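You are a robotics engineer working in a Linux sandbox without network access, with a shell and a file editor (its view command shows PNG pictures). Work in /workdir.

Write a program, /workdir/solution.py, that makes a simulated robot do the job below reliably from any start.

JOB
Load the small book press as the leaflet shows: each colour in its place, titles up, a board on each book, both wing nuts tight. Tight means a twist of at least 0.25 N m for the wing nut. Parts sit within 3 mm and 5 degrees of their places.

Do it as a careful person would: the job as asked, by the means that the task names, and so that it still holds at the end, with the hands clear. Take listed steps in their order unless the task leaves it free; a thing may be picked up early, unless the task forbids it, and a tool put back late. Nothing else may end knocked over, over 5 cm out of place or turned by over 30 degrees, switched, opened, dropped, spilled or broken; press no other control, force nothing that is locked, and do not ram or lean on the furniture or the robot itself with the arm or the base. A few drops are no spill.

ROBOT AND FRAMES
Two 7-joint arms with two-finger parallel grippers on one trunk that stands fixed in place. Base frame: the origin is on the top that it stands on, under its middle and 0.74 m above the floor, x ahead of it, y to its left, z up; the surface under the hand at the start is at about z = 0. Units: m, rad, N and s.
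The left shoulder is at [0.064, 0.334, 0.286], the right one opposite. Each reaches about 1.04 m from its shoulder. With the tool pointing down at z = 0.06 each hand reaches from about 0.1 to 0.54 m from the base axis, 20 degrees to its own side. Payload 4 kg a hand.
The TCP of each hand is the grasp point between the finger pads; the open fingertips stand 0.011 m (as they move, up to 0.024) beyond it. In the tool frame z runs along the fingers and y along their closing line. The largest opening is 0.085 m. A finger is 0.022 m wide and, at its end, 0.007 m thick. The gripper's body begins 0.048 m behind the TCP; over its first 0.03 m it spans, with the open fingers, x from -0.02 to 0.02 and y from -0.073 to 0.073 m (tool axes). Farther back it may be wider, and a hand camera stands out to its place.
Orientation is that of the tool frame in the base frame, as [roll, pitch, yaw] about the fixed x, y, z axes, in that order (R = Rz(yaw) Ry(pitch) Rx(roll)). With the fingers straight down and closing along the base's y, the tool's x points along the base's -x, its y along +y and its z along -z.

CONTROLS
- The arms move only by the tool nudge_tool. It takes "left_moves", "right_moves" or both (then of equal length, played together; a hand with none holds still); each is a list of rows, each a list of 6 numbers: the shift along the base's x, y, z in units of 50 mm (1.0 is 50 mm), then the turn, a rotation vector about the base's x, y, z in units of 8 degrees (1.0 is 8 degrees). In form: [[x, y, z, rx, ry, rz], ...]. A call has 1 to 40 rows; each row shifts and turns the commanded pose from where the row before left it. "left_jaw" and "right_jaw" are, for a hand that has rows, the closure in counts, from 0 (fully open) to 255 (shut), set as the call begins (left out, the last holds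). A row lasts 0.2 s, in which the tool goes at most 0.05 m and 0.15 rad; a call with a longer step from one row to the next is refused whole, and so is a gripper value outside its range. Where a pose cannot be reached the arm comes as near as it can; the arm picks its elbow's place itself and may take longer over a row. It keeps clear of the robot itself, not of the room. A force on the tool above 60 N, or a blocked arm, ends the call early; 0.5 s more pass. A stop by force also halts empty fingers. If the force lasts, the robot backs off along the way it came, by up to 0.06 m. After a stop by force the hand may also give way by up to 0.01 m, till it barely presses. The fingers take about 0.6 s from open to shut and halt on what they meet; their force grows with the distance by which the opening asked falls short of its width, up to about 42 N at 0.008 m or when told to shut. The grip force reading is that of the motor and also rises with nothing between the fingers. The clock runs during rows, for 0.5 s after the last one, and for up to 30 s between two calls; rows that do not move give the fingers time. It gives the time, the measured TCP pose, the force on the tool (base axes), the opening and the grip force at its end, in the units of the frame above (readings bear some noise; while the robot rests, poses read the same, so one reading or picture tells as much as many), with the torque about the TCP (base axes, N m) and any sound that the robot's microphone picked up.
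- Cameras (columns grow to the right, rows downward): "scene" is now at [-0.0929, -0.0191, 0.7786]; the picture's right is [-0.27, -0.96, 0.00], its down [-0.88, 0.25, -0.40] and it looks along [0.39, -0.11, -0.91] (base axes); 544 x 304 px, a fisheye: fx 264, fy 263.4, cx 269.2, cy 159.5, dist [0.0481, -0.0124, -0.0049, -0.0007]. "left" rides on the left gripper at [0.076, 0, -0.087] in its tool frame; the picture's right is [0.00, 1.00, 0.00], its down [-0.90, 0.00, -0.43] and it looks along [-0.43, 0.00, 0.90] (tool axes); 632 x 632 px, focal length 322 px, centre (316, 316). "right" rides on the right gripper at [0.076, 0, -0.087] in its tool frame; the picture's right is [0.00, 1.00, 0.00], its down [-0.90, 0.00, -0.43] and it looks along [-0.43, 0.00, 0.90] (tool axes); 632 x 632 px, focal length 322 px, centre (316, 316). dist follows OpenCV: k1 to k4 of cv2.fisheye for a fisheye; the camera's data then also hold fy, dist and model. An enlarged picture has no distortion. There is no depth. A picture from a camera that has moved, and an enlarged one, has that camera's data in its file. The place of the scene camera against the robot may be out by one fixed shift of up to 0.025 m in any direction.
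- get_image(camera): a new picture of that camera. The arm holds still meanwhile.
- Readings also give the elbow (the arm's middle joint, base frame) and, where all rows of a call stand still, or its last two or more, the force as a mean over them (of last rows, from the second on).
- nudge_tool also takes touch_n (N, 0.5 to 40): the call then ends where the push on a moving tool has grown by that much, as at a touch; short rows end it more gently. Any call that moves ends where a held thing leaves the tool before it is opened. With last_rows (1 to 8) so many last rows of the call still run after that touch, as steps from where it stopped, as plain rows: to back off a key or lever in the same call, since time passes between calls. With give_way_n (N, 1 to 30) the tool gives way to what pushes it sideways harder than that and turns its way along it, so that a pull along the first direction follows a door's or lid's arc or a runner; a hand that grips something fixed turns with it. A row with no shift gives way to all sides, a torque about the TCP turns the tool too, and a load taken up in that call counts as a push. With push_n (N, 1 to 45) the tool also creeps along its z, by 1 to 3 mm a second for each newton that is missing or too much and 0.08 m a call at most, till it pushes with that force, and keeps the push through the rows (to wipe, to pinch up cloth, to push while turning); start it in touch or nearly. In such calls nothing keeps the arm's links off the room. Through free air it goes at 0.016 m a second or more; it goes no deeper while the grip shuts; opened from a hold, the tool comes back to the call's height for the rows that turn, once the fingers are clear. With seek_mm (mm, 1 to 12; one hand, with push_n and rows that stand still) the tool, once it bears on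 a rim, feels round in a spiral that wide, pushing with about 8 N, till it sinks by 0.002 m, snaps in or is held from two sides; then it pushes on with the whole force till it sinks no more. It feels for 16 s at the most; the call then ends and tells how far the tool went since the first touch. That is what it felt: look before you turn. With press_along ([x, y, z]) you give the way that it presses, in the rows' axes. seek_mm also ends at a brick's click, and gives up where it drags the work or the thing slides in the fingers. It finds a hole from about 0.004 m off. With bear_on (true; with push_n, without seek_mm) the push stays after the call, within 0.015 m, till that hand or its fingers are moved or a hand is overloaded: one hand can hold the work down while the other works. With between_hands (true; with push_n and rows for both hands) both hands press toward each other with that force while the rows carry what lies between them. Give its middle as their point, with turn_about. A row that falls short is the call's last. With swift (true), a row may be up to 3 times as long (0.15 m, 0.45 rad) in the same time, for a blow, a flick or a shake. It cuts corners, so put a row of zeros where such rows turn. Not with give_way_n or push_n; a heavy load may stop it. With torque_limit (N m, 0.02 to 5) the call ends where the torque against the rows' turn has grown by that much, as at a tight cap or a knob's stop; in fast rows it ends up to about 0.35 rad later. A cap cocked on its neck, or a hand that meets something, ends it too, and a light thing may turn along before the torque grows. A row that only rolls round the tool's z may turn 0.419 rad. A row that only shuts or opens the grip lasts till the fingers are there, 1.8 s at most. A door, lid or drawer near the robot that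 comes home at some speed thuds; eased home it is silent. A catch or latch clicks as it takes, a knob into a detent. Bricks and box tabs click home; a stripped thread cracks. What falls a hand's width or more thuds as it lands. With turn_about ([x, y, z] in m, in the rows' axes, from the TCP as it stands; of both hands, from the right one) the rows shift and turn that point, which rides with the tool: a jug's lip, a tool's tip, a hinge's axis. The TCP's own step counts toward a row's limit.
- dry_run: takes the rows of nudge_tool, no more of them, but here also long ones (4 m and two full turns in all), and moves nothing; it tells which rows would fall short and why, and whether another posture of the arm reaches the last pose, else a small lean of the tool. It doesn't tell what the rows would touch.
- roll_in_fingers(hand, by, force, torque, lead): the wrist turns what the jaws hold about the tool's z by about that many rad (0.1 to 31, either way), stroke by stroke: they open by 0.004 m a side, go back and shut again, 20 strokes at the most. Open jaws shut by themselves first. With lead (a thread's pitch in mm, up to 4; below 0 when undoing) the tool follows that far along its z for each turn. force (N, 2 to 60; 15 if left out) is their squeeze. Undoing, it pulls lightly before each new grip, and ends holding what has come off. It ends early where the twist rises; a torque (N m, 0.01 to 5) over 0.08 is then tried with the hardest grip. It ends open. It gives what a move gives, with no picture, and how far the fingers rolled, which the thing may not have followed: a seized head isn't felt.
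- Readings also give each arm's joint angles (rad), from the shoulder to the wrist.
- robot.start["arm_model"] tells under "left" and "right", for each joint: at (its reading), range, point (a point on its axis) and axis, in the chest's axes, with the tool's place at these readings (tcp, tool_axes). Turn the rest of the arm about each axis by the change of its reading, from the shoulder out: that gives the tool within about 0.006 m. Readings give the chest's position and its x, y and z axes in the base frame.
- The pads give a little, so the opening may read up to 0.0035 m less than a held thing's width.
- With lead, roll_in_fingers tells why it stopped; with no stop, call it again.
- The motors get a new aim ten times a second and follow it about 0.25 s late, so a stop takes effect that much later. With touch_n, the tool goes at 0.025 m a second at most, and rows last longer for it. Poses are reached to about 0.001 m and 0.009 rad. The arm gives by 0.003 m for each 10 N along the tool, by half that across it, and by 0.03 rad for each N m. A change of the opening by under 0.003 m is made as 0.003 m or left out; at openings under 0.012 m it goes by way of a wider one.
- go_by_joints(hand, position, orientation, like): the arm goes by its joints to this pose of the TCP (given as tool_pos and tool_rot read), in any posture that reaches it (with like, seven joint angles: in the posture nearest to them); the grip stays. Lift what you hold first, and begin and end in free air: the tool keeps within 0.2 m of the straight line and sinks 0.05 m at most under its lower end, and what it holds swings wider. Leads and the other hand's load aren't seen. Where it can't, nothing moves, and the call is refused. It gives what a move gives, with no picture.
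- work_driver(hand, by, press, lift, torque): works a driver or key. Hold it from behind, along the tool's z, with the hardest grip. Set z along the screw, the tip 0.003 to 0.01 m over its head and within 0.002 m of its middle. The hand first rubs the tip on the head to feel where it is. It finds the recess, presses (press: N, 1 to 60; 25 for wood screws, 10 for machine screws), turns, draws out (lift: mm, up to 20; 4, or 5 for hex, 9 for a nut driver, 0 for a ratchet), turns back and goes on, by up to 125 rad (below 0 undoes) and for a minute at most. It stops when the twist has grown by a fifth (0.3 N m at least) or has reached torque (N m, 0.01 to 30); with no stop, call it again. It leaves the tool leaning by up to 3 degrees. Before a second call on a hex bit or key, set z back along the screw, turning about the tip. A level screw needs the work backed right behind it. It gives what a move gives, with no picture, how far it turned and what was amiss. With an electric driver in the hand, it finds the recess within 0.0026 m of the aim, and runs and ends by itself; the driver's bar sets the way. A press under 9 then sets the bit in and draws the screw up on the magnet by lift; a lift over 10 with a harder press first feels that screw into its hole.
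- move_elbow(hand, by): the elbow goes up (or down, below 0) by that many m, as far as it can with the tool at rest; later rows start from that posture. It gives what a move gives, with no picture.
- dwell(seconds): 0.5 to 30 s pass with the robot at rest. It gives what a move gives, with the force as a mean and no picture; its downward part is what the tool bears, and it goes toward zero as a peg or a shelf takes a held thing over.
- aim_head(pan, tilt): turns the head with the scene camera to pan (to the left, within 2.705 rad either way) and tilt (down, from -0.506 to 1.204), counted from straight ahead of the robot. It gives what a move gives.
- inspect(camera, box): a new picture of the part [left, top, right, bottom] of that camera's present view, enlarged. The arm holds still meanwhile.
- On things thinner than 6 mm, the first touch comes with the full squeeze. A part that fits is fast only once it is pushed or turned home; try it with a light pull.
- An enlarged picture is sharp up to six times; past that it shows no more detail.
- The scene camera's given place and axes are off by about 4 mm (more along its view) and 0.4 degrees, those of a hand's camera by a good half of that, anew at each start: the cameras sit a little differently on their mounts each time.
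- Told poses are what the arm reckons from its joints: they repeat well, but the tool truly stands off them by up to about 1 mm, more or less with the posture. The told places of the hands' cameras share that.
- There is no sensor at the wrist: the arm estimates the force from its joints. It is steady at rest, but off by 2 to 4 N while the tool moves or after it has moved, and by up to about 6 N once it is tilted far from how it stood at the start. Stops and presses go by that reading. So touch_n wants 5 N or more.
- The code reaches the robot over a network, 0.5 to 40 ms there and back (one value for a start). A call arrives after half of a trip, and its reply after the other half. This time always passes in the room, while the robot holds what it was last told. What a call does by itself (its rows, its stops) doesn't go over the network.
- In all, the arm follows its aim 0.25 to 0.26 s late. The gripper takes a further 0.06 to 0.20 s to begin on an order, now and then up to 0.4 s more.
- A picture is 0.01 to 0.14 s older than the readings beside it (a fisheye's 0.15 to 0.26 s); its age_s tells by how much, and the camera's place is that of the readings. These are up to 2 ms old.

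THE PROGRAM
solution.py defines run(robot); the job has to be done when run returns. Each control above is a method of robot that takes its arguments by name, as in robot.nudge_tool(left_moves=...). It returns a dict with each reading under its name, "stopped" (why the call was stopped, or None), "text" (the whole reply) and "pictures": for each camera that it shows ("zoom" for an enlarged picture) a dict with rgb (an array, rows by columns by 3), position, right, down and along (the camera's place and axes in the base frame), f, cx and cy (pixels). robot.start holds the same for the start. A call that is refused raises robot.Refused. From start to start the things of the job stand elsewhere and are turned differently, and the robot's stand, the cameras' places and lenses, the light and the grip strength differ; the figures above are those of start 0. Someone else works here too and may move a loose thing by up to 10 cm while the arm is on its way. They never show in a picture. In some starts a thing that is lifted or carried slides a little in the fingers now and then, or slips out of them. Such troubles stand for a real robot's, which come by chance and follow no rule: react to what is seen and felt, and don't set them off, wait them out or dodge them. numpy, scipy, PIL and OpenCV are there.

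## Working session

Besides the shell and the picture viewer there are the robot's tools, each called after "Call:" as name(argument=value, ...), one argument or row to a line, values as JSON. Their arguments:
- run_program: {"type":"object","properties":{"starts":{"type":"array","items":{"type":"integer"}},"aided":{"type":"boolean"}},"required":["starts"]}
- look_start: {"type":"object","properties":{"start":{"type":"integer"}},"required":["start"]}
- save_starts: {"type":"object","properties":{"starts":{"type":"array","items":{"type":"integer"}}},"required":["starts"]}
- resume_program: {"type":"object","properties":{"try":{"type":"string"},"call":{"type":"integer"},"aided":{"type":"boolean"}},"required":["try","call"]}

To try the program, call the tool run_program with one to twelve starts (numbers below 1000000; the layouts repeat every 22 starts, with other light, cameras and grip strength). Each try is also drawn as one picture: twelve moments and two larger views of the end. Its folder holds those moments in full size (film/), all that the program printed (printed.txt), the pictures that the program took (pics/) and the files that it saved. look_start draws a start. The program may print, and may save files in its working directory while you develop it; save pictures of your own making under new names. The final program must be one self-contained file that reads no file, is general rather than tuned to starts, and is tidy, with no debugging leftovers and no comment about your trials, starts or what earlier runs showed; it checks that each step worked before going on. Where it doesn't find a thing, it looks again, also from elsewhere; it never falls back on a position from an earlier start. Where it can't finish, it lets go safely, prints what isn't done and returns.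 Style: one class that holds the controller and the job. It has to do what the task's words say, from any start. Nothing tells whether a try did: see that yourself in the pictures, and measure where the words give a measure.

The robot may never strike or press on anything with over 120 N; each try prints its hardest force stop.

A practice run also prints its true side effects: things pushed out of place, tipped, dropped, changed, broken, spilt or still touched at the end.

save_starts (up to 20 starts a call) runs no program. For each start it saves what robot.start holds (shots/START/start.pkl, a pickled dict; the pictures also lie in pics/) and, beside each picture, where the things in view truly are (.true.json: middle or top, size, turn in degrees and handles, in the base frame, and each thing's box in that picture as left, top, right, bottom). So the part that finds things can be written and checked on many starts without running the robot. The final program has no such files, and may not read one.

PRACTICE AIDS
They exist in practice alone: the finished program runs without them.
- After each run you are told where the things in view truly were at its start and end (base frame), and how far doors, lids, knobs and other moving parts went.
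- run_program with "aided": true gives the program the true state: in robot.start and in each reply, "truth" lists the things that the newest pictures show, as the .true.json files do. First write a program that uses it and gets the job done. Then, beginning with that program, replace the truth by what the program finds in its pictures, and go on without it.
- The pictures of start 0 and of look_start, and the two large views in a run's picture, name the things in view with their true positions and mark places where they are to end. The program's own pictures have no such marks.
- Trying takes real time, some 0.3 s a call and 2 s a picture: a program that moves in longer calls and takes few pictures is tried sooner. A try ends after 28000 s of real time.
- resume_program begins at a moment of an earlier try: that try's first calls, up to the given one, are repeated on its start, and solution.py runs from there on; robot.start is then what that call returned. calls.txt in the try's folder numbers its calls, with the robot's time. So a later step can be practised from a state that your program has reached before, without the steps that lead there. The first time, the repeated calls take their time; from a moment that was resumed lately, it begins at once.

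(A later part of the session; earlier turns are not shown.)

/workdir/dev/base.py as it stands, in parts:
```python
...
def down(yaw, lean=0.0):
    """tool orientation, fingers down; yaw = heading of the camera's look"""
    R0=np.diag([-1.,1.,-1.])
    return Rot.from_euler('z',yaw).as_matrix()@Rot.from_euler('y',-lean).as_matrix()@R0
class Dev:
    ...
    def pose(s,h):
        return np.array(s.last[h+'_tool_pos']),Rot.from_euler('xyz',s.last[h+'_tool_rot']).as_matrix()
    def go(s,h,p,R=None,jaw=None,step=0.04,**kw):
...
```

Call:
run_program(
  starts=[0],
  aided=true,
)

```text
start 0: the program ran to its end; ended at 12 s after 21 calls; force stops 0; side effects: none; picture: runs/004_start0/film.png
truly, at the start (base frame, m): small book press middle [0.363, -0.128, 0.066], turned -91.0 degrees; miniature book middle [0.37, 0.17, 0.011], turned -88.0 degrees; pressing board middle [0.272, -0.328, 0.009], turned -92.0 degrees; miniature book middle [0.272, 0.252, 0.011], turned -93.0 degrees; pressing board middle [0.272, -0.41, 0.009], turned -89.0 degrees; miniature book middle [0.272, 0.088, 0.011], turned -89.0 degrees; pressing board middle [0.272, -0.492, 0.009], turned -87.0 degrees; miniature book middle [0.37, 0.088, 0.011], turned -88.0 degrees; pressing board middle [0.37, -0.328, 0.009], turned -92.0 degrees; miniature book middle [0.272, 0.17, 0.011], turned -93.0 degrees; pressing board middle [0.37, -0.41, 0.009], turned -89.0 degrees; miniature book middle [0.37, 0.252, 0.011], turned -89.0 degrees; pressing board middle [0.37, -0.492, 0.009], turned -87.0 degrees; press beam middle [0.453, -0.41, 0.013], turned -90.0 degrees; steel collar middle [0.45, 0.195, 0.009], turned -90.0 degrees; steel collar middle [0.45, 0.145,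 0.009], turned -90.0 degrees
truly, at the end (base frame, m): small book press middle [0.363, -0.128, 0.066], turned -91.0 degrees; miniature book middle [0.37, 0.17, 0.011], turned -88.0 degrees; pressing board middle [0.272, -0.328, 0.009], turned -92.0 degrees; miniature book middle [0.272, 0.252, 0.011], turned -93.0 degrees; pressing board middle [0.272, -0.41, 0.009], turned -89.0 degrees; miniature book middle [0.272, 0.088, 0.011], turned -89.0 degrees; pressing board middle [0.272, -0.492, 0.009], turned -87.0 degrees; miniature book middle [0.37, 0.088, 0.011], turned -88.0 degrees; pressing board middle [0.37, -0.328, 0.009], turned -92.0 degrees; miniature book middle [0.272, 0.17, 0.011], turned -93.0 degrees; pressing board middle [0.37, -0.41, 0.009], turned -89.0 degrees; miniature book middle [0.37, 0.252, 0.011], turned -89.0 degrees; pressing board middle [0.37, -0.492, 0.009], turned -87.0 degrees; press beam middle [0.453, -0.41, 0.013], turned -90.0 degrees; steel collar middle [0.45, 0.195, 0.009], turned -90.0 degrees; steel collar middle [0.45, 0.145, 0.009], turned -90.0 degrees
f its own {'position': array([ 0.4162, -0.0898,  0.3796]), 'right': array([-0.0037,  1.    , -0.0034]), 'down': array([0.8566, 0.0049, 0.516 ]), 'along': array([ 0.516 , -0.001 , -0.8567]), 'f': 884.0, 'cx': 593.5, 'cy': 524.8, 'age_s': 0.027, 'rgb': (632, 632, 3)}
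2.75 times; it has an f, cx and cy of its own {'position': array([ 0.4163, -0.0898,  0.3795]), 'right': array([-0.0037,  1.    , -0.0032]), 'down': array([0.8568, 0.0047, 0.5157]), 'along': array([ 0.5157, -0.0009, -0.8569]), 'f': 884.0, 'cx': 44.0, 'cy': 524.8, 'age_s': 0.044, 'rgb': (632, 632, 3)}
2.18 times; it has an f, cx and cy of its own {'position': array([ 0.4163, -0.0898,  0.3795]), 'right': array([-0.0037,  1.    , -0.0031]), 'down': array([0.857 , 0.0047, 0.5155]), 'along': array([ 5.155e-01, -8.000e-04, -8.570e-01]), 'f': 701.1, 'cx': 601.5, 'cy': 241.9, 'age_s': 0.051, 'rgb': (632, 632, 3)}
2.11 times; it has an f, cx and cy of its own {'position': array([ 0.4163, -0.0898,  0.3796]), 'right': array([-0.0036,  1.    , -0.0031]), 'down': array([0.857 , 0.0047, 0.5154]), 'along': array([ 5.154e-01, -8.000e-04, -8.570e-01]), 'f': 677.8, 'cx': 33.7, 'cy': 244.4, 'age_s': 0.047, 'rgb': (632, 632, 3)}
clock: 2.5
left_tool_pos: [0.5, -0.0895, 0.2998]
left_tool_rot: [-3.14, 0.096, -3.138]
left_contact_force: [0.4, 0.5, 0.1]
left_wrist_torque: [0.09, 0.14, 0.08]
left_grip_width: 0.0852
left_grip_force: 0.2
left_joint angles: [0.831, 0.703, 0.089, 0.864, 0.007, 1.506, 2.375]
left_elbow: [0.2479, 0.1327, 0.607]
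right_tool_pos: [0.4404, -0.482, 0.2893]
right_tool_rot: [3.141, 0.0, -3.141]
right_contact_force: [0.6, 0.5, 0.1]
right_wrist_torque: [-0.12, 0.11, 0.02]
right_grip_width: 0.0852
right_grip_force: 0.1
right_joint angles: [0.206, 0.311, 0.794, 1.628, -0.229, 1.299, -2.515]
right_elbow: [0.192, -0.3101, 0.6849]
chest position: [0.0001, -0.0001, 0.2859]
chest axes: [[1.0, 0.0, 0.0], [0.0, 1.0, 0.0], [0.0, 0.0, 1.0]]
head pan, tilt: [-0.152, 0.801]
go left [0.4  0.17 0.2 ] -> [0.3992, 0.1697, 0.2001] [3.141, 0.005, 3.14] None [-0.7, -1.1, -0.6] 0.0852 []
go left [0.46 0.17 0.1 ] -> [0.4612, 0.1696, 0.0996] [3.138, 0.0, 3.138] None [0.0, -0.6, 0.3] 0.0852 []
go left [0.4  0.17 0.25] -> [0.3997, 0.1702, 0.2514] [3.14, 0.004, 3.138] None [1.5, -0.4, -0.3] 0.0852 []
go left [ 0.4   -0.128  0.25 ] -> [0.3995, -0.1288, 0.2487] [3.142, -0.002, -3.135] None [-0.5, -1.2, -0.3] 0.0852 []
go left [ 0.25  -0.128  0.17 ] -> [0.2506, -0.1268, 0.17] [-3.141, 0.597, 3.138] None [2.0, 0.2, -0.2] 0.0852 []
```

```bash
cd /workdir; ls -R runs/004_start0; cat runs/004_start0/calls.txt; head -30 runs/004_start0/printed.txt | cut -c1-400
```

```text
runs/004_start0:
calls.txt
film
film.png
pics
printed.txt
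solution.py

runs/004_start0/film:
00_0s.png
01_0s.png
02_5s.png
03_5s.png
04_5s.png
05_5s.png
06_10s.png
07_10s.png
08_10s.png
09_10s.png
10_12s.png
11_12s.png

runs/004_start0/pics:
000_left.json
000_left.png
000_right.json
000_right.png
000_scene.json
000_scene.png
002_left.json
002_left.png
003_zoom.json
003_zoom.png
004_zoom.json
004_zoom.png
005_zoom.json
005_zoom.png
006_zoom.json
006_zoom.png
009_left.json
009_left.png
010_scene.json
010_scene.png
011_zoom.json
011_zoom.png
013_left.json
013_left.png
014_zoom.json
014_zoom.png
018_left.json
018_left.png
019_zoom.json
019_zoom.png
021_left.json
021_left.png
022_zoom.json
022_zoom.png
1 1.0 s nudge_tool
2 1.1 s get_image
3 1.1 s inspect
4 1.1 s inspect
5 1.2 s inspect
6 1.2 s inspect
7 2.5 s aim_head
8 4.8 s nudge_tool
9 4.8 s get_image
10 4.8 s get_image
11 4.9 s inspect
12 6.2 s nudge_tool
13 6.2 s get_image
14 6.3 s inspect
15 7.8 s nudge_tool
16 10.0 s nudge_tool
17 10.0 s get_image
18 10.0 s inspect
19 11.9 s nudge_tool
20 11.9 s get_image
21 11.9 s inspect
go left [ 0.5  -0.09  0.3 ] -> [0.5, -0.0895, 0.2999] [-3.14, 0.098, -3.138] None [0.4, 0.4, 0.3] 0.0852 []
clock: 1.0
left_tool_pos: [0.5, -0.0895, 0.2999]
left_tool_rot: [-3.14, 0.098, -3.138]
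left_contact_force: [0.4, 0.4, 0.3]
left_wrist_torque: [0.11, 0.14, 0.08]
left_grip_width: 0.0852
left_grip_force: 0.1
left_joint angles: [0.831, 0.702, 0.091, 0.867, 0.007, 1.504, 2.374]
left_elbow: [0.247, 0.1329, 0.6069]
right_tool_pos: [0.4405, -0.4819, 0.2892]
right_tool_rot: [3.141, 0.0, -3.141]
right_contact_force: [0.6, 0.6, 0.3]
right_wrist_torque: [-0.12, 0.09, 0.01]
right_grip_width: 0.0852
right_grip_force: 0.1
right_joint angles: [0.204, 0.311, 0.792, 1.628, -0.229, 1.299, -2.515]
right_elbow: [0.192, -0.3101, 0.6849]
left joints allow a turn about the tool's z of: [0.873, -5.934]
chest position: [0.0001, -0.0001, 0.2859]
chest axes: [[1.0, 0.0, 0.0], [0.0, 1.0, 0.0], [0.0, 0.0, 1.0]]
head pan, tilt: [-0.278, 1.155]
taken dict_keys(['stopped', 'text', 'taken', 'truth', 'pictures'])
2.75 times; it has an f, cx and cy of its own {'position': array([ 0.4162, -0.0898,  0.3796]), 'right': array([-0.0037,  1.    , -0.0034]), 'down': array([0.8566, 0.0049, 0.516 ]), 'along': array([ 0.516 , -0.001 , -0.8567]), 'f': 884.0, 'cx': 593.5, 'cy': 524.8, 'age_s': 0.027, 'rgb': (632, 632, 3)}
2.75 times; it has an f, cx and cy of its own {'position': array([ 0.4163, -0.0898,  0.3795]), 'right': array([-0.0037,  1.    , -0.0032]), 'down': array([0.8568, 0.0047, 0.5157]), 'along': array([ 0.5157, -0.0009, -0.8569]), 'f': 884.0, 'cx': 44.0, 'cy': 524.8, 'age_s': 0.044, 'rgb': (632, 632, 3)}
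2.18 times; it has an f, cx and cy of its own {'position': array([ 0.4163, -0.0898,  0.3795]), 'right': array([-0.0037,  1.    , -0.0031]), 'down': array([0.857 , 0.0047, 0.5155]), 'along': array([ 5.155e-01, -8.000e-04, -8.570e-01]), 'f': 701.1, 'cx': 601.5, 'cy': 241.9, 'age_s': 0.051, 'rgb': (632, 632, 3)}
2.11 times; it has an f, cx and cy of its own {'position': array([ 0.4163, -0.0898,  0.3796]), 'right': array([-0.0036,  1.    , -0.0031]), 'down': array([0.857 , 0.0047, 0.5154]), 'along': array([ 5.154e-01, -8.000e-04, -8.570e-01]), 'f': 677.8, 'cx': 33.7, 'cy': 244.4, 'age_s': 0.047, 'rgb': (632, 632, 3)}
clock: 2.5
left_tool_pos: [0.5, -0.0895, 0.2998]
left_tool_rot: [-3.14, 0.096, -3.138]
```

```bash
cd /workdir; cat > dev/mont.py <<'EOF'
import sys
from PIL import Image, ImageDraw
def mont(files,out,cols=2,rot=False,size=None):
    ims=[Image.open(f).convert('RGB') for f in files]
    if rot: ims=[i.rotate(180) for i in ims]
    if size: ims=[i.resize((size,int(size*i.height/i.width)),Image.LANCZOS) for i in ims]
    w=max(i.width for i in ims);h=max(i.height for i in ims)
    W=Image.new('RGB',(w*cols,h*((len(ims)+cols-1)//cols)))
    for k,(i,f) in enumerate(zip(ims,files)):
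        ImageDraw.Draw(i).text((3,3),f.split('/')[-1],fill=(255,255,0))
        W.paste(i,((k%cols)*w,(k//cols)*h))
    W.save(out)
if __name__=='__main__':
    import argparse
    a=argparse.ArgumentParser();a.add_argument('out');a.add_argument('files',nargs='+');a.add_argument('-c',type=int,default=2);a.add_argument('-r',action='store_true');a.add_argument('-s',type=int)
    a=a.parse_args(); mont(a.files,a.out,a.c,a.r,a.s)
EOF
P=runs/004_start0/pics; python3 dev/mont.py dev/m.png -r $P/006_zoom.png $P/005_zoom.png $P/004_zoom.png $P/003_zoom.png; python3 dev/mont.py dev/m2.png -r -c 3 $P/009_left.png $P/013_left.png $P/014_zoom.png $P/018_left.png $P/021_left.png $P/022_zoom.png
```

```text
(no output)
```

View /workdir/dev/m.png

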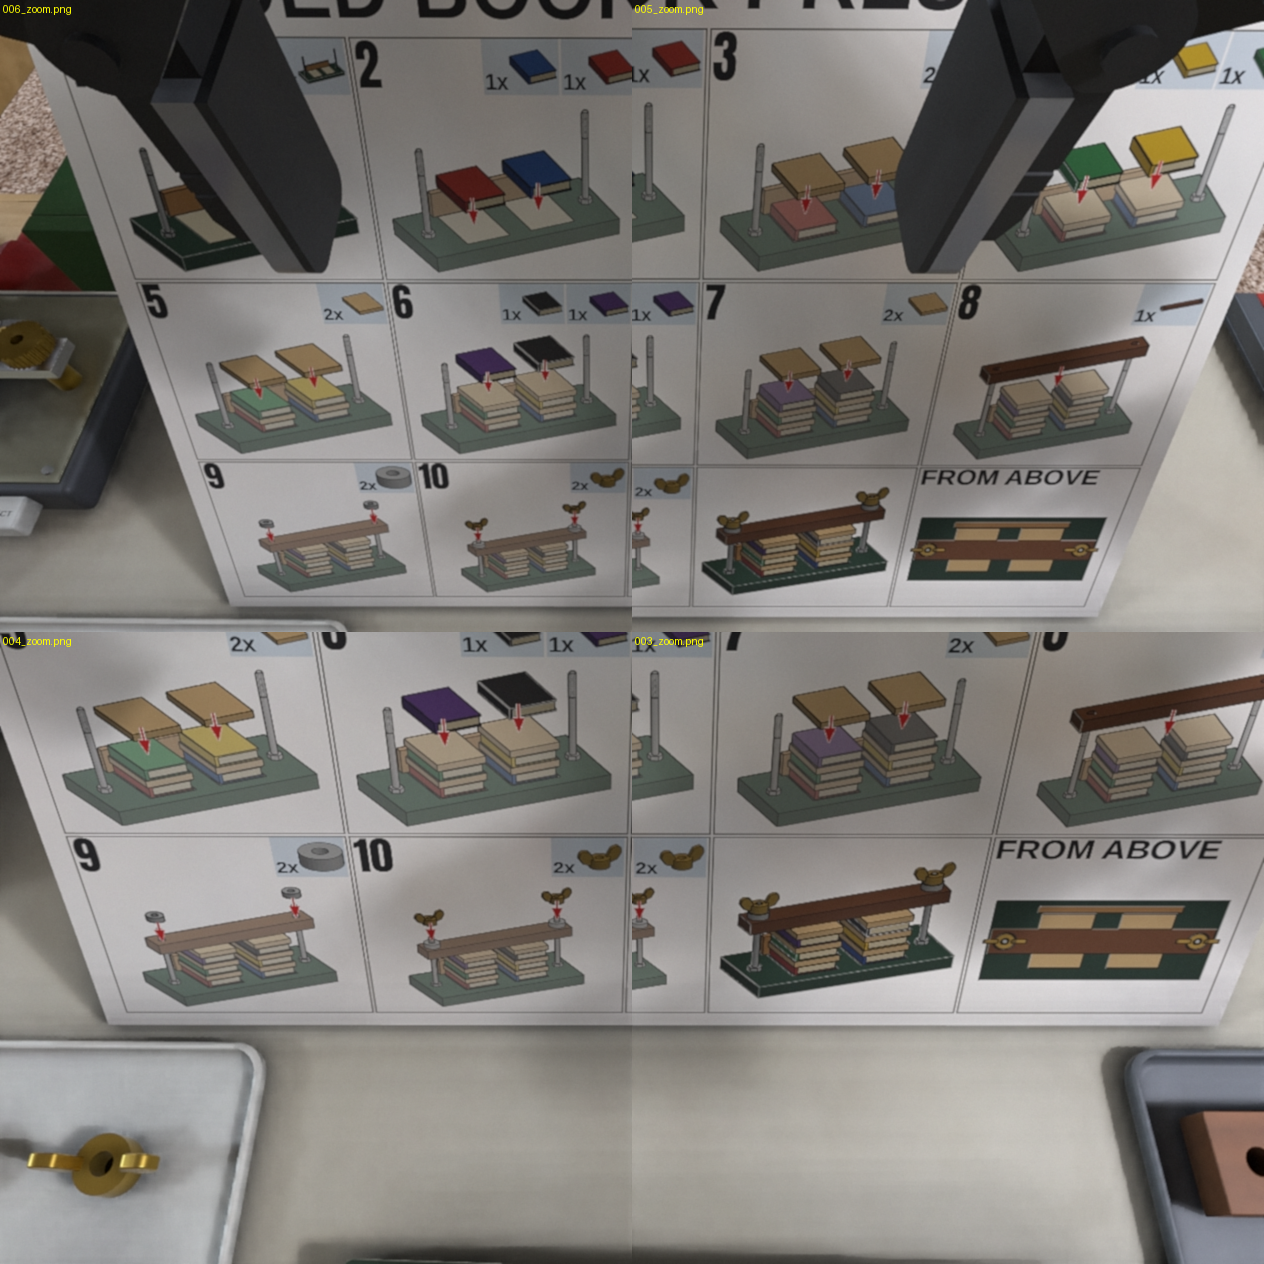

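View /workdir/dev/m2.png

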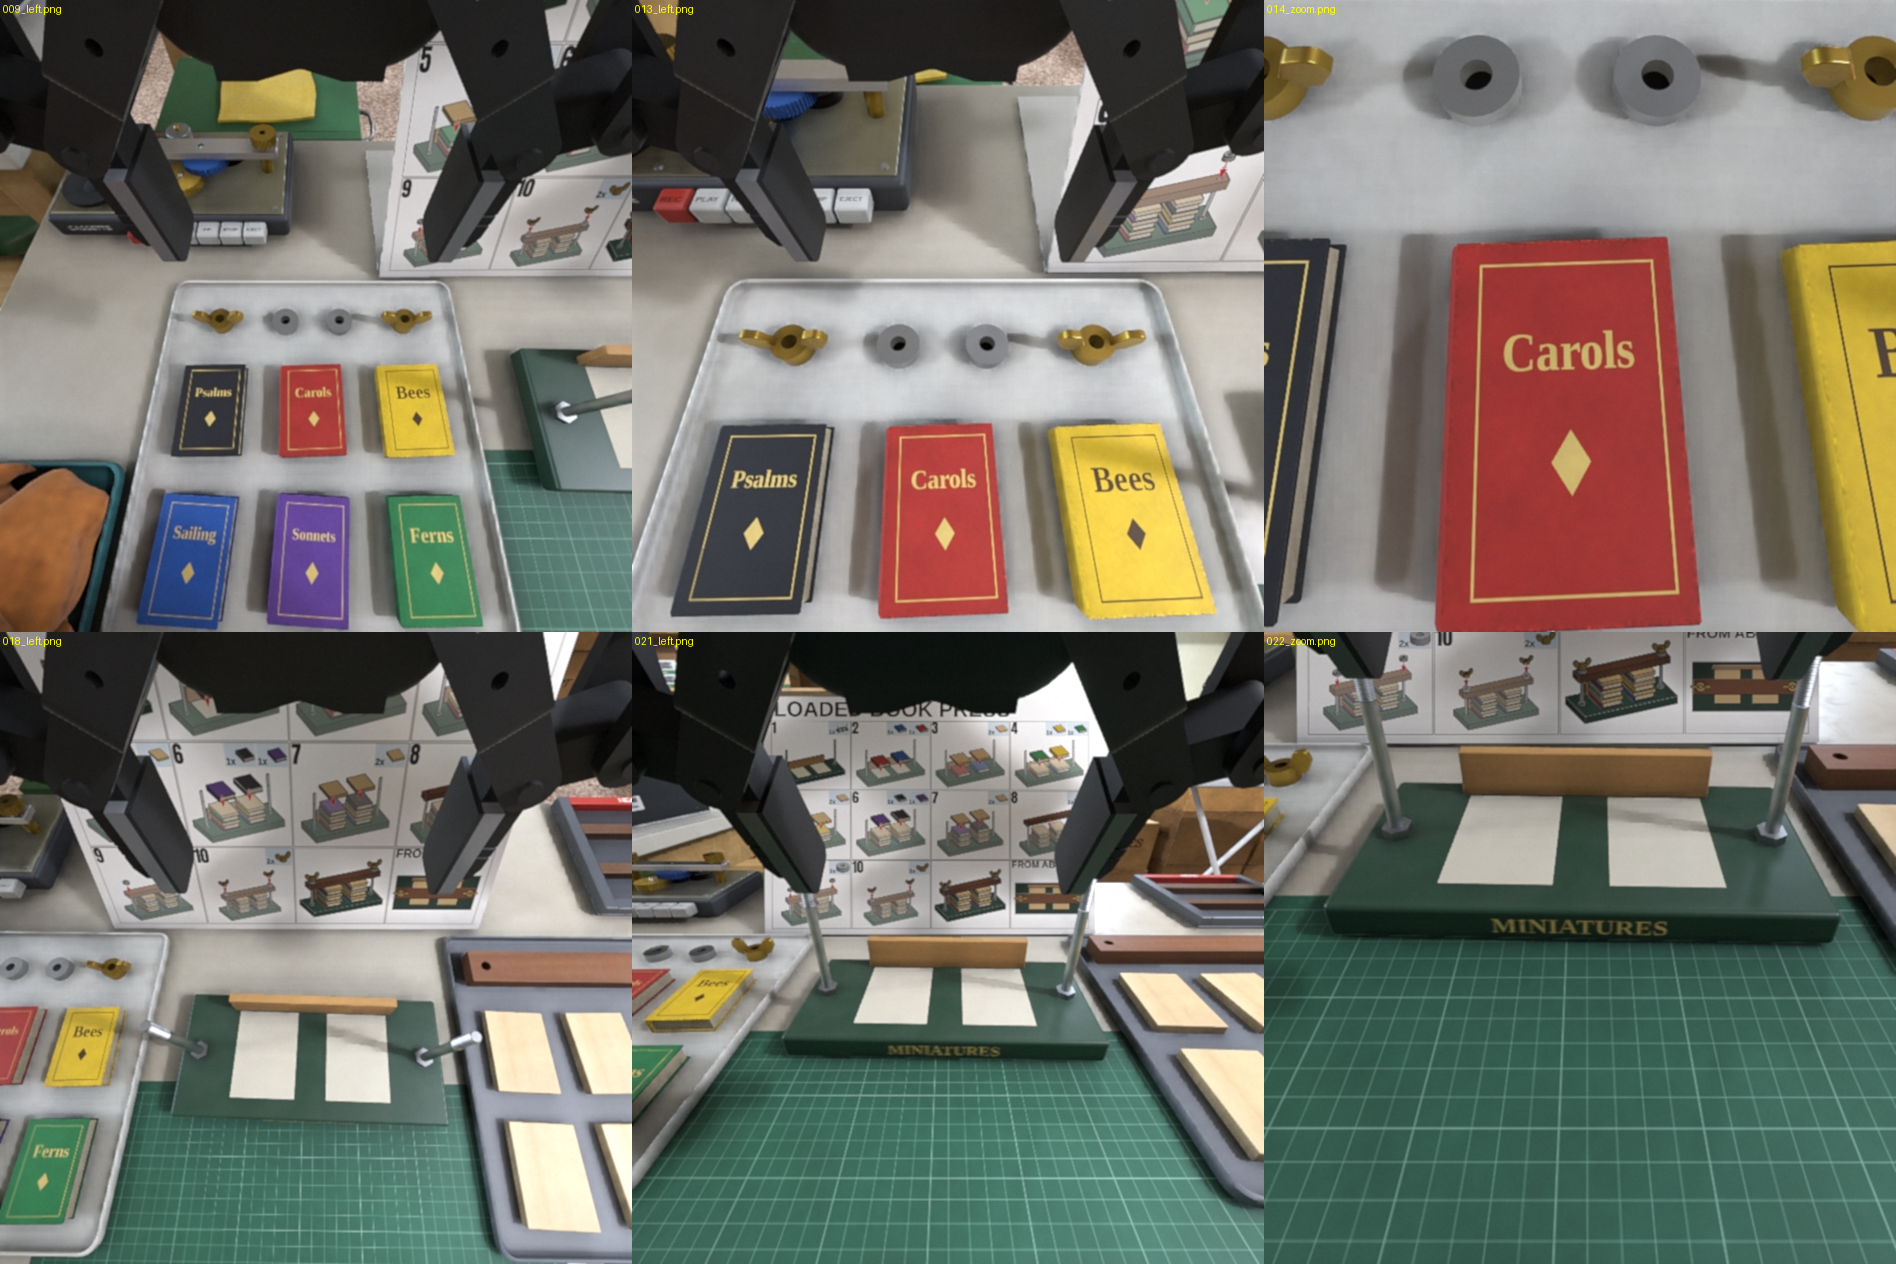

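```bash
cd /workdir; python3 -c "
from PIL import Image, ImageDraw
import pickle, numpy as np, cv2
W=Image.new('RGB',(420*4,300*6))
for s in range(24):
    d=pickle.load(open(f'shots/{s}/start.pkl','rb'))
    p=d['pictures']['left' if s!=3 else 'right']
    im=Image.fromarray(p['rgb']).rotate(180).crop((60,80,572,446)).resize((420,300),Image.LANCZOS)
    ImageDraw.Draw(im).text((5,5),str(s),fill=(255,255,0))
    W.paste(im,((s%4)*420,(s//4)*300))
W.save('dev/m.png')
"
```

```text
(no output)
```

View /workdir/dev/m.png

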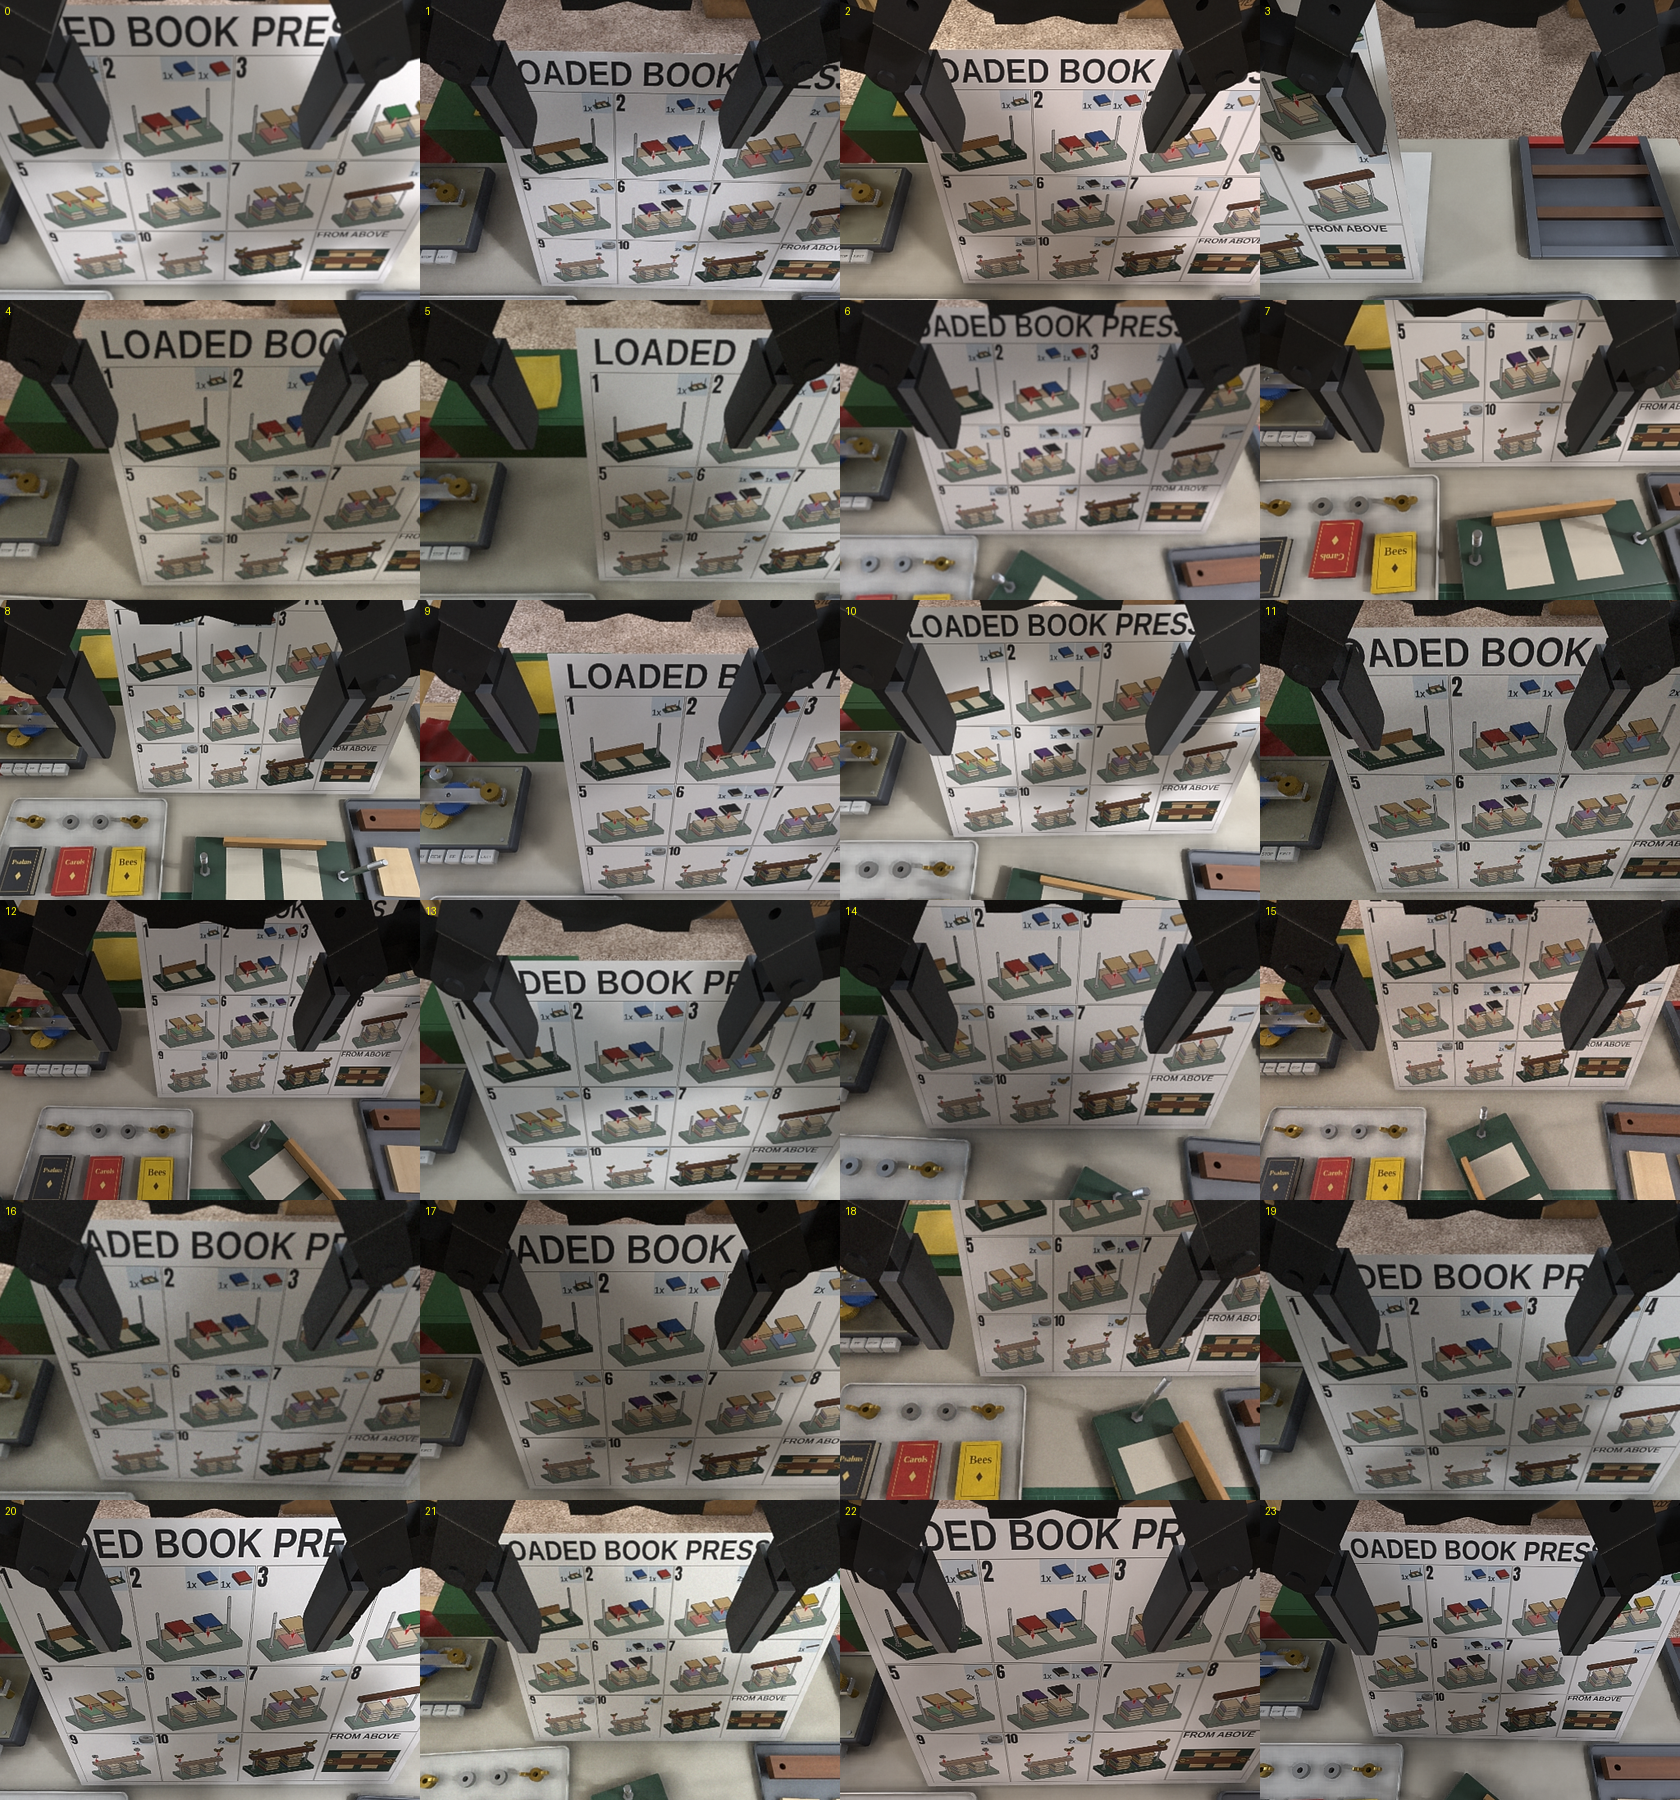

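```bash
cd /workdir; python3 -c "
import pickle, json
for s in range(22):
    th=json.load(open(f'shots/{s}/pics/000_scene.true.json'))['things']
    print(s,'books',' '.join('(%d,%d,%d,t%d)'%(t['centre'][0]*1000,t['centre'][1]*1000,t['yaw'],t['tilt']) for t in th if t['name']=='miniature book'))
    print('   boards',' '.join('(%d,%d,%d,t%d)'%(t['centre'][0]*1000,t['centre'][1]*1000,t['yaw'],t['tilt']) for t in th if t['name']=='pressing board'), [t['yaw'] for t in th if t['name']=='steel collar'])
"
```

```text
0 books (370,170,-88,t0) (272,252,-93,t0) (272,88,-89,t0) (370,88,-88,t0) (272,170,-93,t0) (370,252,-89,t0)
   boards (272,-328,-92,t0) (272,-410,-89,t0) (272,-492,-87,t0) (370,-328,-92,t0) (370,-410,-89,t0) (370,-492,-87,t0) [-90.0, -90.0]
1 books (370,170,-88,t0) (272,252,-93,t0) (272,88,-89,t0) (370,88,-88,t0) (272,170,-93,t0) (370,252,-89,t0)
   boards (272,-328,-92,t0) (272,-410,-89,t0) (272,-492,-87,t0) (370,-328,-92,t0) (370,-410,-89,t0) (370,-492,-87,t0) [-90.0, -90.0]
2 books (365,163,-88,t0) (267,246,-93,t0) (266,82,-89,t0) (364,81,-88,t0) (267,164,-93,t0) (365,245,-89,t0)
   boards (271,-335,-92,t0) (270,-417,-89,t0) (270,-499,-87,t0) (369,-336,-92,t0) (368,-418,-89,t0) (368,-500,-87,t0) [-90.0, -90.0]
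3 books (370,470,-88,t0) (272,552,-93,t0) (272,388,-89,t0) (370,388,-88,t0) (272,470,-93,t0) (370,552,-89,t0)
   boards (259,-26,-91,t0) (260,-108,-88,t0) (262,-190,-86,t0) (357,-24,-91,t0) (358,-106,-88,t0) (360,-188,-86,t0) [-90.0, -90.0]
4 books (360,108,-91,t0) (267,195,-96,t0) (258,31,-92,t0) (356,26,-91,t0) (262,113,-96,t0) (364,190,-92,t0)
   boards (254,-370,-100,t0) (242,-451,-97,t0) (231,-532,-95,t0) (351,-384,-100,t0) (339,-465,-97,t0) (328,-546,-95,t0) [-93.0, -93.0]
5 books (370,120,-88,t0) (272,202,-93,t0) (272,38,-89,t0) (370,38,-88,t0) (272,120,-93,t0) (370,202,-89,t0)
   boards (269,-375,-92,t0) (268,-457,-89,t0) (268,-539,-87,t0) (367,-375,-92,t0) (366,-457,-89,t0) (366,-539,-87,t0) [-90.0, -90.0]
6 books (370,170,-88,t0) (272,252,-93,t0) (272,88,-89,t0) (370,88,-88,t0) (272,170,-93,t0) (370,252,-89,t0)
   boards (255,-332,-88,t0) (262,-414,-85,t0) (268,-495,-83,t0) (353,-324,-88,t0) (359,-406,-85,t0) (366,-488,-83,t0) [-90.0, -90.0]
7 books (381,148,92,t0) (260,232,-91,t0) (266,68,-87,t0) (364,72,-86,t0) (263,150,-91,t0) (357,236,-87,t0)
   boards (272,-328,-92,t0) (272,-410,-89,t0) (272,-492,-87,t0) (370,-328,-92,t0) (370,-410,-89,t0) (370,-492,-87,t0) [-88.0, -88.0]
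8 books (370,170,-88,t0) (272,252,-93,t0) (272,88,-89,t0) (370,88,-88,t0) (272,170,-93,t0) (370,252,-89,t0)
   boards (272,-328,-92,t0) (272,-410,-89,t0) (272,-492,-87,t0) (370,-328,-92,t0) (370,-410,-89,t0) (370,-492,-87,t0) [-90.0, -90.0]
9 books (370,120,-88,t0) (272,202,-93,t0) (272,38,-89,t0) (370,38,-88,t0) (272,120,-93,t0) (370,202,-89,t0)
   boards (258,-376,-89,t0) (262,-458,-86,t0) (266,-540,-84,t0) (356,-371,-89,t0) (360,-453,-86,t0) (364,-535,-84,t0) [-90.0, -90.0]
10 books (370,170,-88,t0) (272,252,-93,t0) (272,88,-89,t0) (370,88,-88,t0) (272,170,-93,t0) (370,252,-89,t0)
   boards (256,-332,-95,t0) (252,-414,-92,t0) (248,-496,-90,t0) (353,-337,-95,t0) (350,-419,-92,t0) (346,-501,-90,t0) [-90.0, -90.0]
11 books (349,156,-87,t0) (250,237,-92,t0) (252,73,-88,t0) (350,74,-87,t0) (251,155,-92,t0) (348,238,-88,t0)
   boards (253,-310,-95,t0) (249,-392,-92,t0) (245,-474,-90,t0) (351,-315,-95,t0) (347,-397,-92,t0) (343,-479,-90,t0) [-89.0, -89.0]
12 books (352,161,-89,t0) (256,245,-94,t0) (253,81,-90,t0) (351,79,-89,t0) (254,163,-94,t0) (354,243,-90,t0)
   boards (272,-328,-92,t0) (272,-410,-89,t0) (272,-492,-87,t0) (370,-328,-92,t0) (370,-410,-89,t0) (370,-492,-87,t0) [-91.0, -91.0]
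13 books (356,157,-86,t0) (255,235,-91,t0) (261,71,-87,t0) (359,75,-86,t0) (258,153,-91,t0) (353,239,-87,t0)
   boards (260,-333,-96,t0) (255,-415,-93,t0) (249,-497,-91,t0) (358,-340,-96,t0) (353,-421,-93,t0) (347,-503,-91,t0) [-88.0, -88.0]
14 books (361,161,-91,t0) (267,247,-96,t0) (260,84,-92,t0) (357,79,-91,t0) (263,166,-96,t0) (365,243,-92,t0)
   boards (261,-322,-97,t0) (254,-404,-94,t0) (247,-486,-92,t0) (358,-330,-97,t0) (351,-412,-94,t0) (345,-494,-92,t0) [-93.0, -93.0]
15 books (351,202,-88,t0) (254,284,-93,t0) (253,120,-89,t0) (351,120,-88,t0) (253,202,-93,t0) (352,284,-89,t0)
   boards (260,-281,-95,t0) (256,-363,-92,t0) (252,-445,-90,t0) (358,-286,-95,t0) (354,-368,-92,t0) (350,-450,-90,t0) [-90.0, -90.0]
16 books (370,170,-88,t0) (272,252,-93,t0) (272,88,-89,t0) (370,88,-88,t0) (272,170,-93,t0) (370,252,-89,t0)
   boards (255,-332,-93,t0) (253,-414,-90,t0) (251,-496,-88,t0) (353,-334,-93,t0) (351,-416,-90,t0) (349,-498,-88,t0) [-90.0, -90.0]
17 books (350,163,-87,t0) (251,243,-92,t0) (253,79,-88,t0) (351,81,-87,t0) (252,161,-92,t0) (349,245,-88,t0)
   boards (258,-328,-92,t0) (259,-410,-89,t0) (259,-492,-87,t0) (356,-328,-92,t0) (357,-410,-89,t0) (357,-492,-87,t0) [-89.0, -89.0]
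18 books (360,155,-89,t0) (263,238,-94,t0) (261,74,-90,t0) (359,73,-89,t0) (262,156,-94,t0) (361,237,-90,t0)
   boards (256,-329,-89,t0) (261,-411,-86,t0) (266,-493,-84,t0) (354,-323,-89,t0) (359,-405,-86,t0) (364,-487,-84,t0) [-91.0, -91.0]
19 books (354,151,-86,t0) (253,229,-91,t0) (259,65,-87,t0) (357,69,-86,t0) (256,147,-91,t0) (350,233,-87,t0)
   boards (264,-324,-98,t0) (255,-406,-95,t0) (246,-487,-93,t0) (361,-335,-98,t0) (352,-416,-95,t0) (343,-498,-93,t0) [-88.0, -88.0]
20 books (370,170,-88,t0) (272,252,-93,t0) (272,88,-89,t0) (370,88,-88,t0) (272,170,-93,t0) (370,252,-89,t0)
   boards (266,-304,-95,t0) (261,-385,-92,t0) (257,-467,-90,t0) (363,-308,-95,t0) (359,-390,-92,t0) (355,-472,-90,t0) [-90.0, -90.0]
21 books (357,157,-85,t0) (254,233,-90,t0) (264,70,-86,t0) (362,76,-85,t0) (259,151,-90,t0) (352,239,-86,t0)
   boards (272,-328,-92,t0) (272,-410,-89,t0) (272,-492,-87,t0) (370,-328,-92,t0) (370,-410,-89,t0) (370,-492,-87,t0) [-87.0, -87.0]
```

```bash
cd /workdir; cat >> dev/base.py <<'EOF'
    def zoom(s,h,pt,half):
        """enlarged picture round a point, half = half size in m"""
        p,R=s.pose(h)
        c=p+R@np.array([0.076,0,-0.087]); A=R@np.array([[0,1,0],[-0.9023,0,-0.4311],[-0.4311,0,0.9023]]).T
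        q=A.T@(np.array(pt)-c); u=316+322*q[0]/q[2]; v=316+322*q[1]/q[2]; r=max(53,322*half/q[2])
        u=np.clip(u,r,632-r); v=np.clip(v,r,632-r)
        return s.r.inspect(camera=h,box=[int(u-r),int(v-r),int(u-r)+int(2*r),int(v-r)+int(2*r)])
    def hold(s,h,n=2,jaw=None,**kw):
        a={h+'_moves':[[0]*6]*n}
        if jaw is not None: a[h+'_jaw']=jaw
        s.last=s.r.nudge_tool(**a,**kw); return s.last
EOF
cat dev/base.py > solution.py; cat >> solution.py <<'EOF'
def run(robot):
    d=Dev(robot)
    h='left'
    d.go(h,[0.40,-0.09,0.25],down(0))
    for yaw in (-1.3,-0.65,0,0.65):
        R=down(yaw); c=np.array([0.363,-0.128,0.2])+R@np.array([-0.05,0,0])
        d.go(h,c,R); d.hold(h,3); robot.get_image(camera=h)
    d.go(h,[0.26,-0.03,0.25],down(0,0.6))
    d.go(h,[0.30,-0.028,0.15],down(0,0.7)); d.hold(h,3); robot.get_image(camera=h)
    d.zoom(h,[0.365,-0.028,0.115],0.03)
    d.zoom(h,[0.365,-0.028,0.03],0.04)
    d.go(h,[0.30,-0.028,0.22],down(0,0.0))
    d.go(h,[0.42,-0.028,0.16],down(0,0.0));d.hold(h,3); robot.get_image(camera=h)
    d.zoom(h,[0.365,-0.028,0.132],0.02)
    d.go(h,[0.42,0.1,0.16],down(0,0.0))
    d.go(h,[0.47,0.095,0.07],down(0,0.0));d.hold(h,3); robot.get_image(camera=h)
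    d.zoom(h,[0.45,0.095,0.015],0.03)
    d.zoom(h,[0.45,0.145,0.015],0.02)
    d.go(h,[0.40,0.095,0.1],down(0,0.5))
    d.go(h,[0.40,0.095,0.05],down(0,0.6));d.hold(h,3); robot.get_image(camera=h)
    d.zoom(h,[0.45,0.095,0.015],0.03)
    d.go(h,[0.40,0.2,0.2],down(0,0))
    h='right'
    d.go(h,[0.40,-0.41,0.2],down(0,0));d.hold(h,3); robot.get_image(camera=h)
    d.go(h,[0.49,-0.41,0.10],down(0,0));d.hold(h,3); robot.get_image(camera=h)
    d.zoom(h,[0.453,-0.31,0.022],0.025)
    d.go(h,[0.40,-0.41,0.2],down(0,0))
    # finger shapes
    for jaw in (0,60,90,150,230,255):
        r=d.hold(h,5,jaw=jaw); print(jaw,r['right_grip_width'],r['right_grip_force'],r['clock'])
    robot.get_image(camera=h)
    robot.aim_head(pan=-0.8,tilt=0.9)
    d.hold(h,5,jaw=80)
    r=robot.get_image(camera='scene')
    d.go('left',[0.36,-0.15,0.27],down(-1.3,0.9))
    robot.get_image(camera='left')
EOF
```

```text
(no output)
```

Call:
run_program(
  starts=[22],
)

```text
start 22: the program ran to its end; ended at 57 s after 56 calls; force stops 0; side effects: none; picture: runs/005_start22/film.png
truly, at the start (base frame, m): small book press middle [0.363, -0.128, 0.066], turned -91.0 degrees; miniature book middle [0.37, 0.17, 0.011], turned -88.0 degrees; pressing board middle [0.272, -0.328, 0.009], turned -92.0 degrees; miniature book middle [0.272, 0.252, 0.011], turned -93.0 degrees; pressing board middle [0.272, -0.41, 0.009], turned -89.0 degrees; miniature book middle [0.272, 0.088, 0.011], turned -89.0 degrees; pressing board middle [0.272, -0.492, 0.009], turned -87.0 degrees; miniature book middle [0.37, 0.088, 0.011], turned -88.0 degrees; pressing board middle [0.37, -0.328, 0.009], turned -92.0 degrees; miniature book middle [0.272, 0.17, 0.011], turned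 -93.0 degrees; pressing board middle [0.37, -0.41, 0.009], turned -89.0 degrees; miniature book middle [0.37, 0.252, 0.011], turned -89.0 degrees; pressing board middle [0.37, -0.492, 0.009], turned -87.0 degrees; press beam middle [0.453, -0.41, 0.013], turned -90.0 degrees; steel collar middle [0.45, 0.195, 0.009], turned -90.0 degrees; steel collar middle [0.45, 0.145, 0.009], turned -90.0 degrees
truly, at the end (base frame, m): small book press middle [0.363, -0.128, 0.066], turned -91.0 degrees; miniature book middle [0.37, 0.17, 0.011], turned -88.0 degrees; pressing board middle [0.272, -0.328, 0.009], turned -92.0 degrees; miniature book middle [0.272, 0.252, 0.011], turned -93.0 degrees; pressing board middle [0.272, -0.41, 0.009], turned -89.0 degrees; miniature book middle [0.272, 0.088, 0.011], turned -89.0 degrees; pressing board middle [0.272, -0.492, 0.009], turned -87.0 degrees; miniature book middle [0.37, 0.088, 0.011], turned -88.0 degrees; pressing board middle [0.37, -0.328, 0.009], turned -92.0 degrees; miniature book middle [0.272, 0.17, 0.011], turned -93.0 degrees; pressing board middle [0.37, -0.41, 0.009], turned -89.0 degrees; miniature book middle [0.37, 0.252, 0.011], turned -89.0 degrees; pressing board middle [0.37, -0.492, 0.009], turned -87.0 degrees; press beam middle [0.453, -0.41, 0.013], turned -90.0 degrees; steel collar middle [0.45, 0.195, 0.009], turned -90.0 degrees; steel collar middle [0.45, 0.145, 0.009], turned -90.0 degrees
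go left [ 0.4  -0.09  0.25] -> [0.3996, -0.0892, 0.2506] [-3.142, 0.002, -3.141] None [1.4, -0.6, 1.0] 0.0852 []
go left [ 0.3764 -0.1762  0.2   ] -> [0.378, -0.177, 0.1997] [-3.14, -0.002, 1.839] None [1.4, 0.4, 1.0] 0.0852 []
go left [ 0.4028 -0.1583  0.2   ] -> [0.4026, -0.1579, 0.1997] [3.14, -0.002, 2.491] None [-0.6, -0.4, 0.5] 0.0852 []
go left [ 0.413 -0.128  0.2  ] -> [0.4135, -0.1282, 0.2] [-3.14, 0.003, -3.131] None [-0.5, -0.8, -0.1] 0.0852 []
go left [ 0.4028 -0.0977  0.2   ] -> [0.4024, -0.0973, 0.1993] [-3.14, 0.004, -2.496] None [0.7, -0.9, -0.5] 0.0852 []
go left [ 0.26 -0.03  0.25] -> [0.2598, -0.0305, 0.2509] [-3.14, 0.6, 3.141] None [0.0, -0.7, -0.2] 0.0852 []
go left [ 0.3   -0.028  0.15 ] -> [0.2999, -0.0279, 0.1501] [3.138, 0.695, 3.14] None [1.6, -0.9, 0.4] 0.0852 []
go left [ 0.3   -0.028  0.22 ] -> [0.3005, -0.0283, 0.2197] [3.136, 0.009, -3.139] None [0.7, 0.7, -0.3] 0.0852 []
go left [ 0.42  -0.028  0.16 ] -> [0.42, -0.0275, 0.1591] [-3.14, -0.006, 3.14] None [-0.8, 0.3, -0.6] 0.0852 []
go left [0.42 0.1  0.16] -> [0.4201, 0.1007, 0.1602] [-3.138, 0.0, 3.14] None [0.1, -0.7, -0.4] 0.0852 []
go left [0.47  0.095 0.07 ] -> [0.4703, 0.0935, 0.0695] [-3.14, -0.004, 3.14] None [-0.6, 0.1, 0.4] 0.0852 []
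go left [0.4   0.095 0.1  ] -> [0.3998, 0.095, 0.1001] [3.14, 0.502, -3.133] None [-0.6, 0.5, -1.4] 0.0852 []
go left [0.4   0.095 0.05 ] -> [0.4001, 0.095, 0.0498] [3.136, 0.602, 3.135] None [0.8, -0.2, -0.5] 0.0852 []
go left [0.4 0.2 0.2] -> [0.3998, 0.1997, 0.2003] [-3.135, 0.002, 3.142] None [0.1, -0.9, -1.0] 0.0852 []
go right [ 0.4  -0.41  0.2 ] -> [0.4002, -0.4102, 0.2005] [-3.14, 0.0, 3.141] None [2.9, 1.6, -1.0] 0.0852 []
go right [ 0.49 -0.41  0.1 ] -> [0.4903, -0.4098, 0.0994] [-3.141, -0.002, 3.141] None [-0.5, 0.5, 0.9] 0.0852 []
go right [ 0.4  -0.41  0.2 ] -> [0.4004, -0.4104, 0.2001] [-3.141, 0.003, 3.141] None [0.3, 1.9, 1.8] 0.0852 []
0 0.0852 0.0 41.6
60 0.0653 0.1 43.5
90 0.0553 0.0 45.3
150 0.0352 0.1 47.0
230 0.0085 0.0 48.9
255 0.0 23.1 50.7
go left [ 0.36 -0.15  0.27] -> [0.3596, -0.1502, 0.2706] [-3.14, 0.895, 1.843] None [1.0, 0.1, 0.8] 0.0852 []
```

```bash
cd /workdir; P=runs/005_start22/pics; ls $P/*.png | xargs -n1 basename | tr '\n' ' '; python3 dev/mont.py dev/m.png -r -c 3 $(ls $P/*zoom.png | head -7) $(ls $P/*left.png | tail -1) $(ls $P/*right.png | tail -1)
```

```text
000_left.png 000_right.png 000_scene.png 005_left.png 008_left.png 012_left.png 015_left.png 020_left.png 021_zoom.png 022_zoom.png 027_left.png 028_zoom.png 032_left.png 033_zoom.png 034_zoom.png 039_left.png 040_zoom.png 045_right.png 049_right.png 050_zoom.png 060_right.png 063_scene.png 065_left.png 
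```

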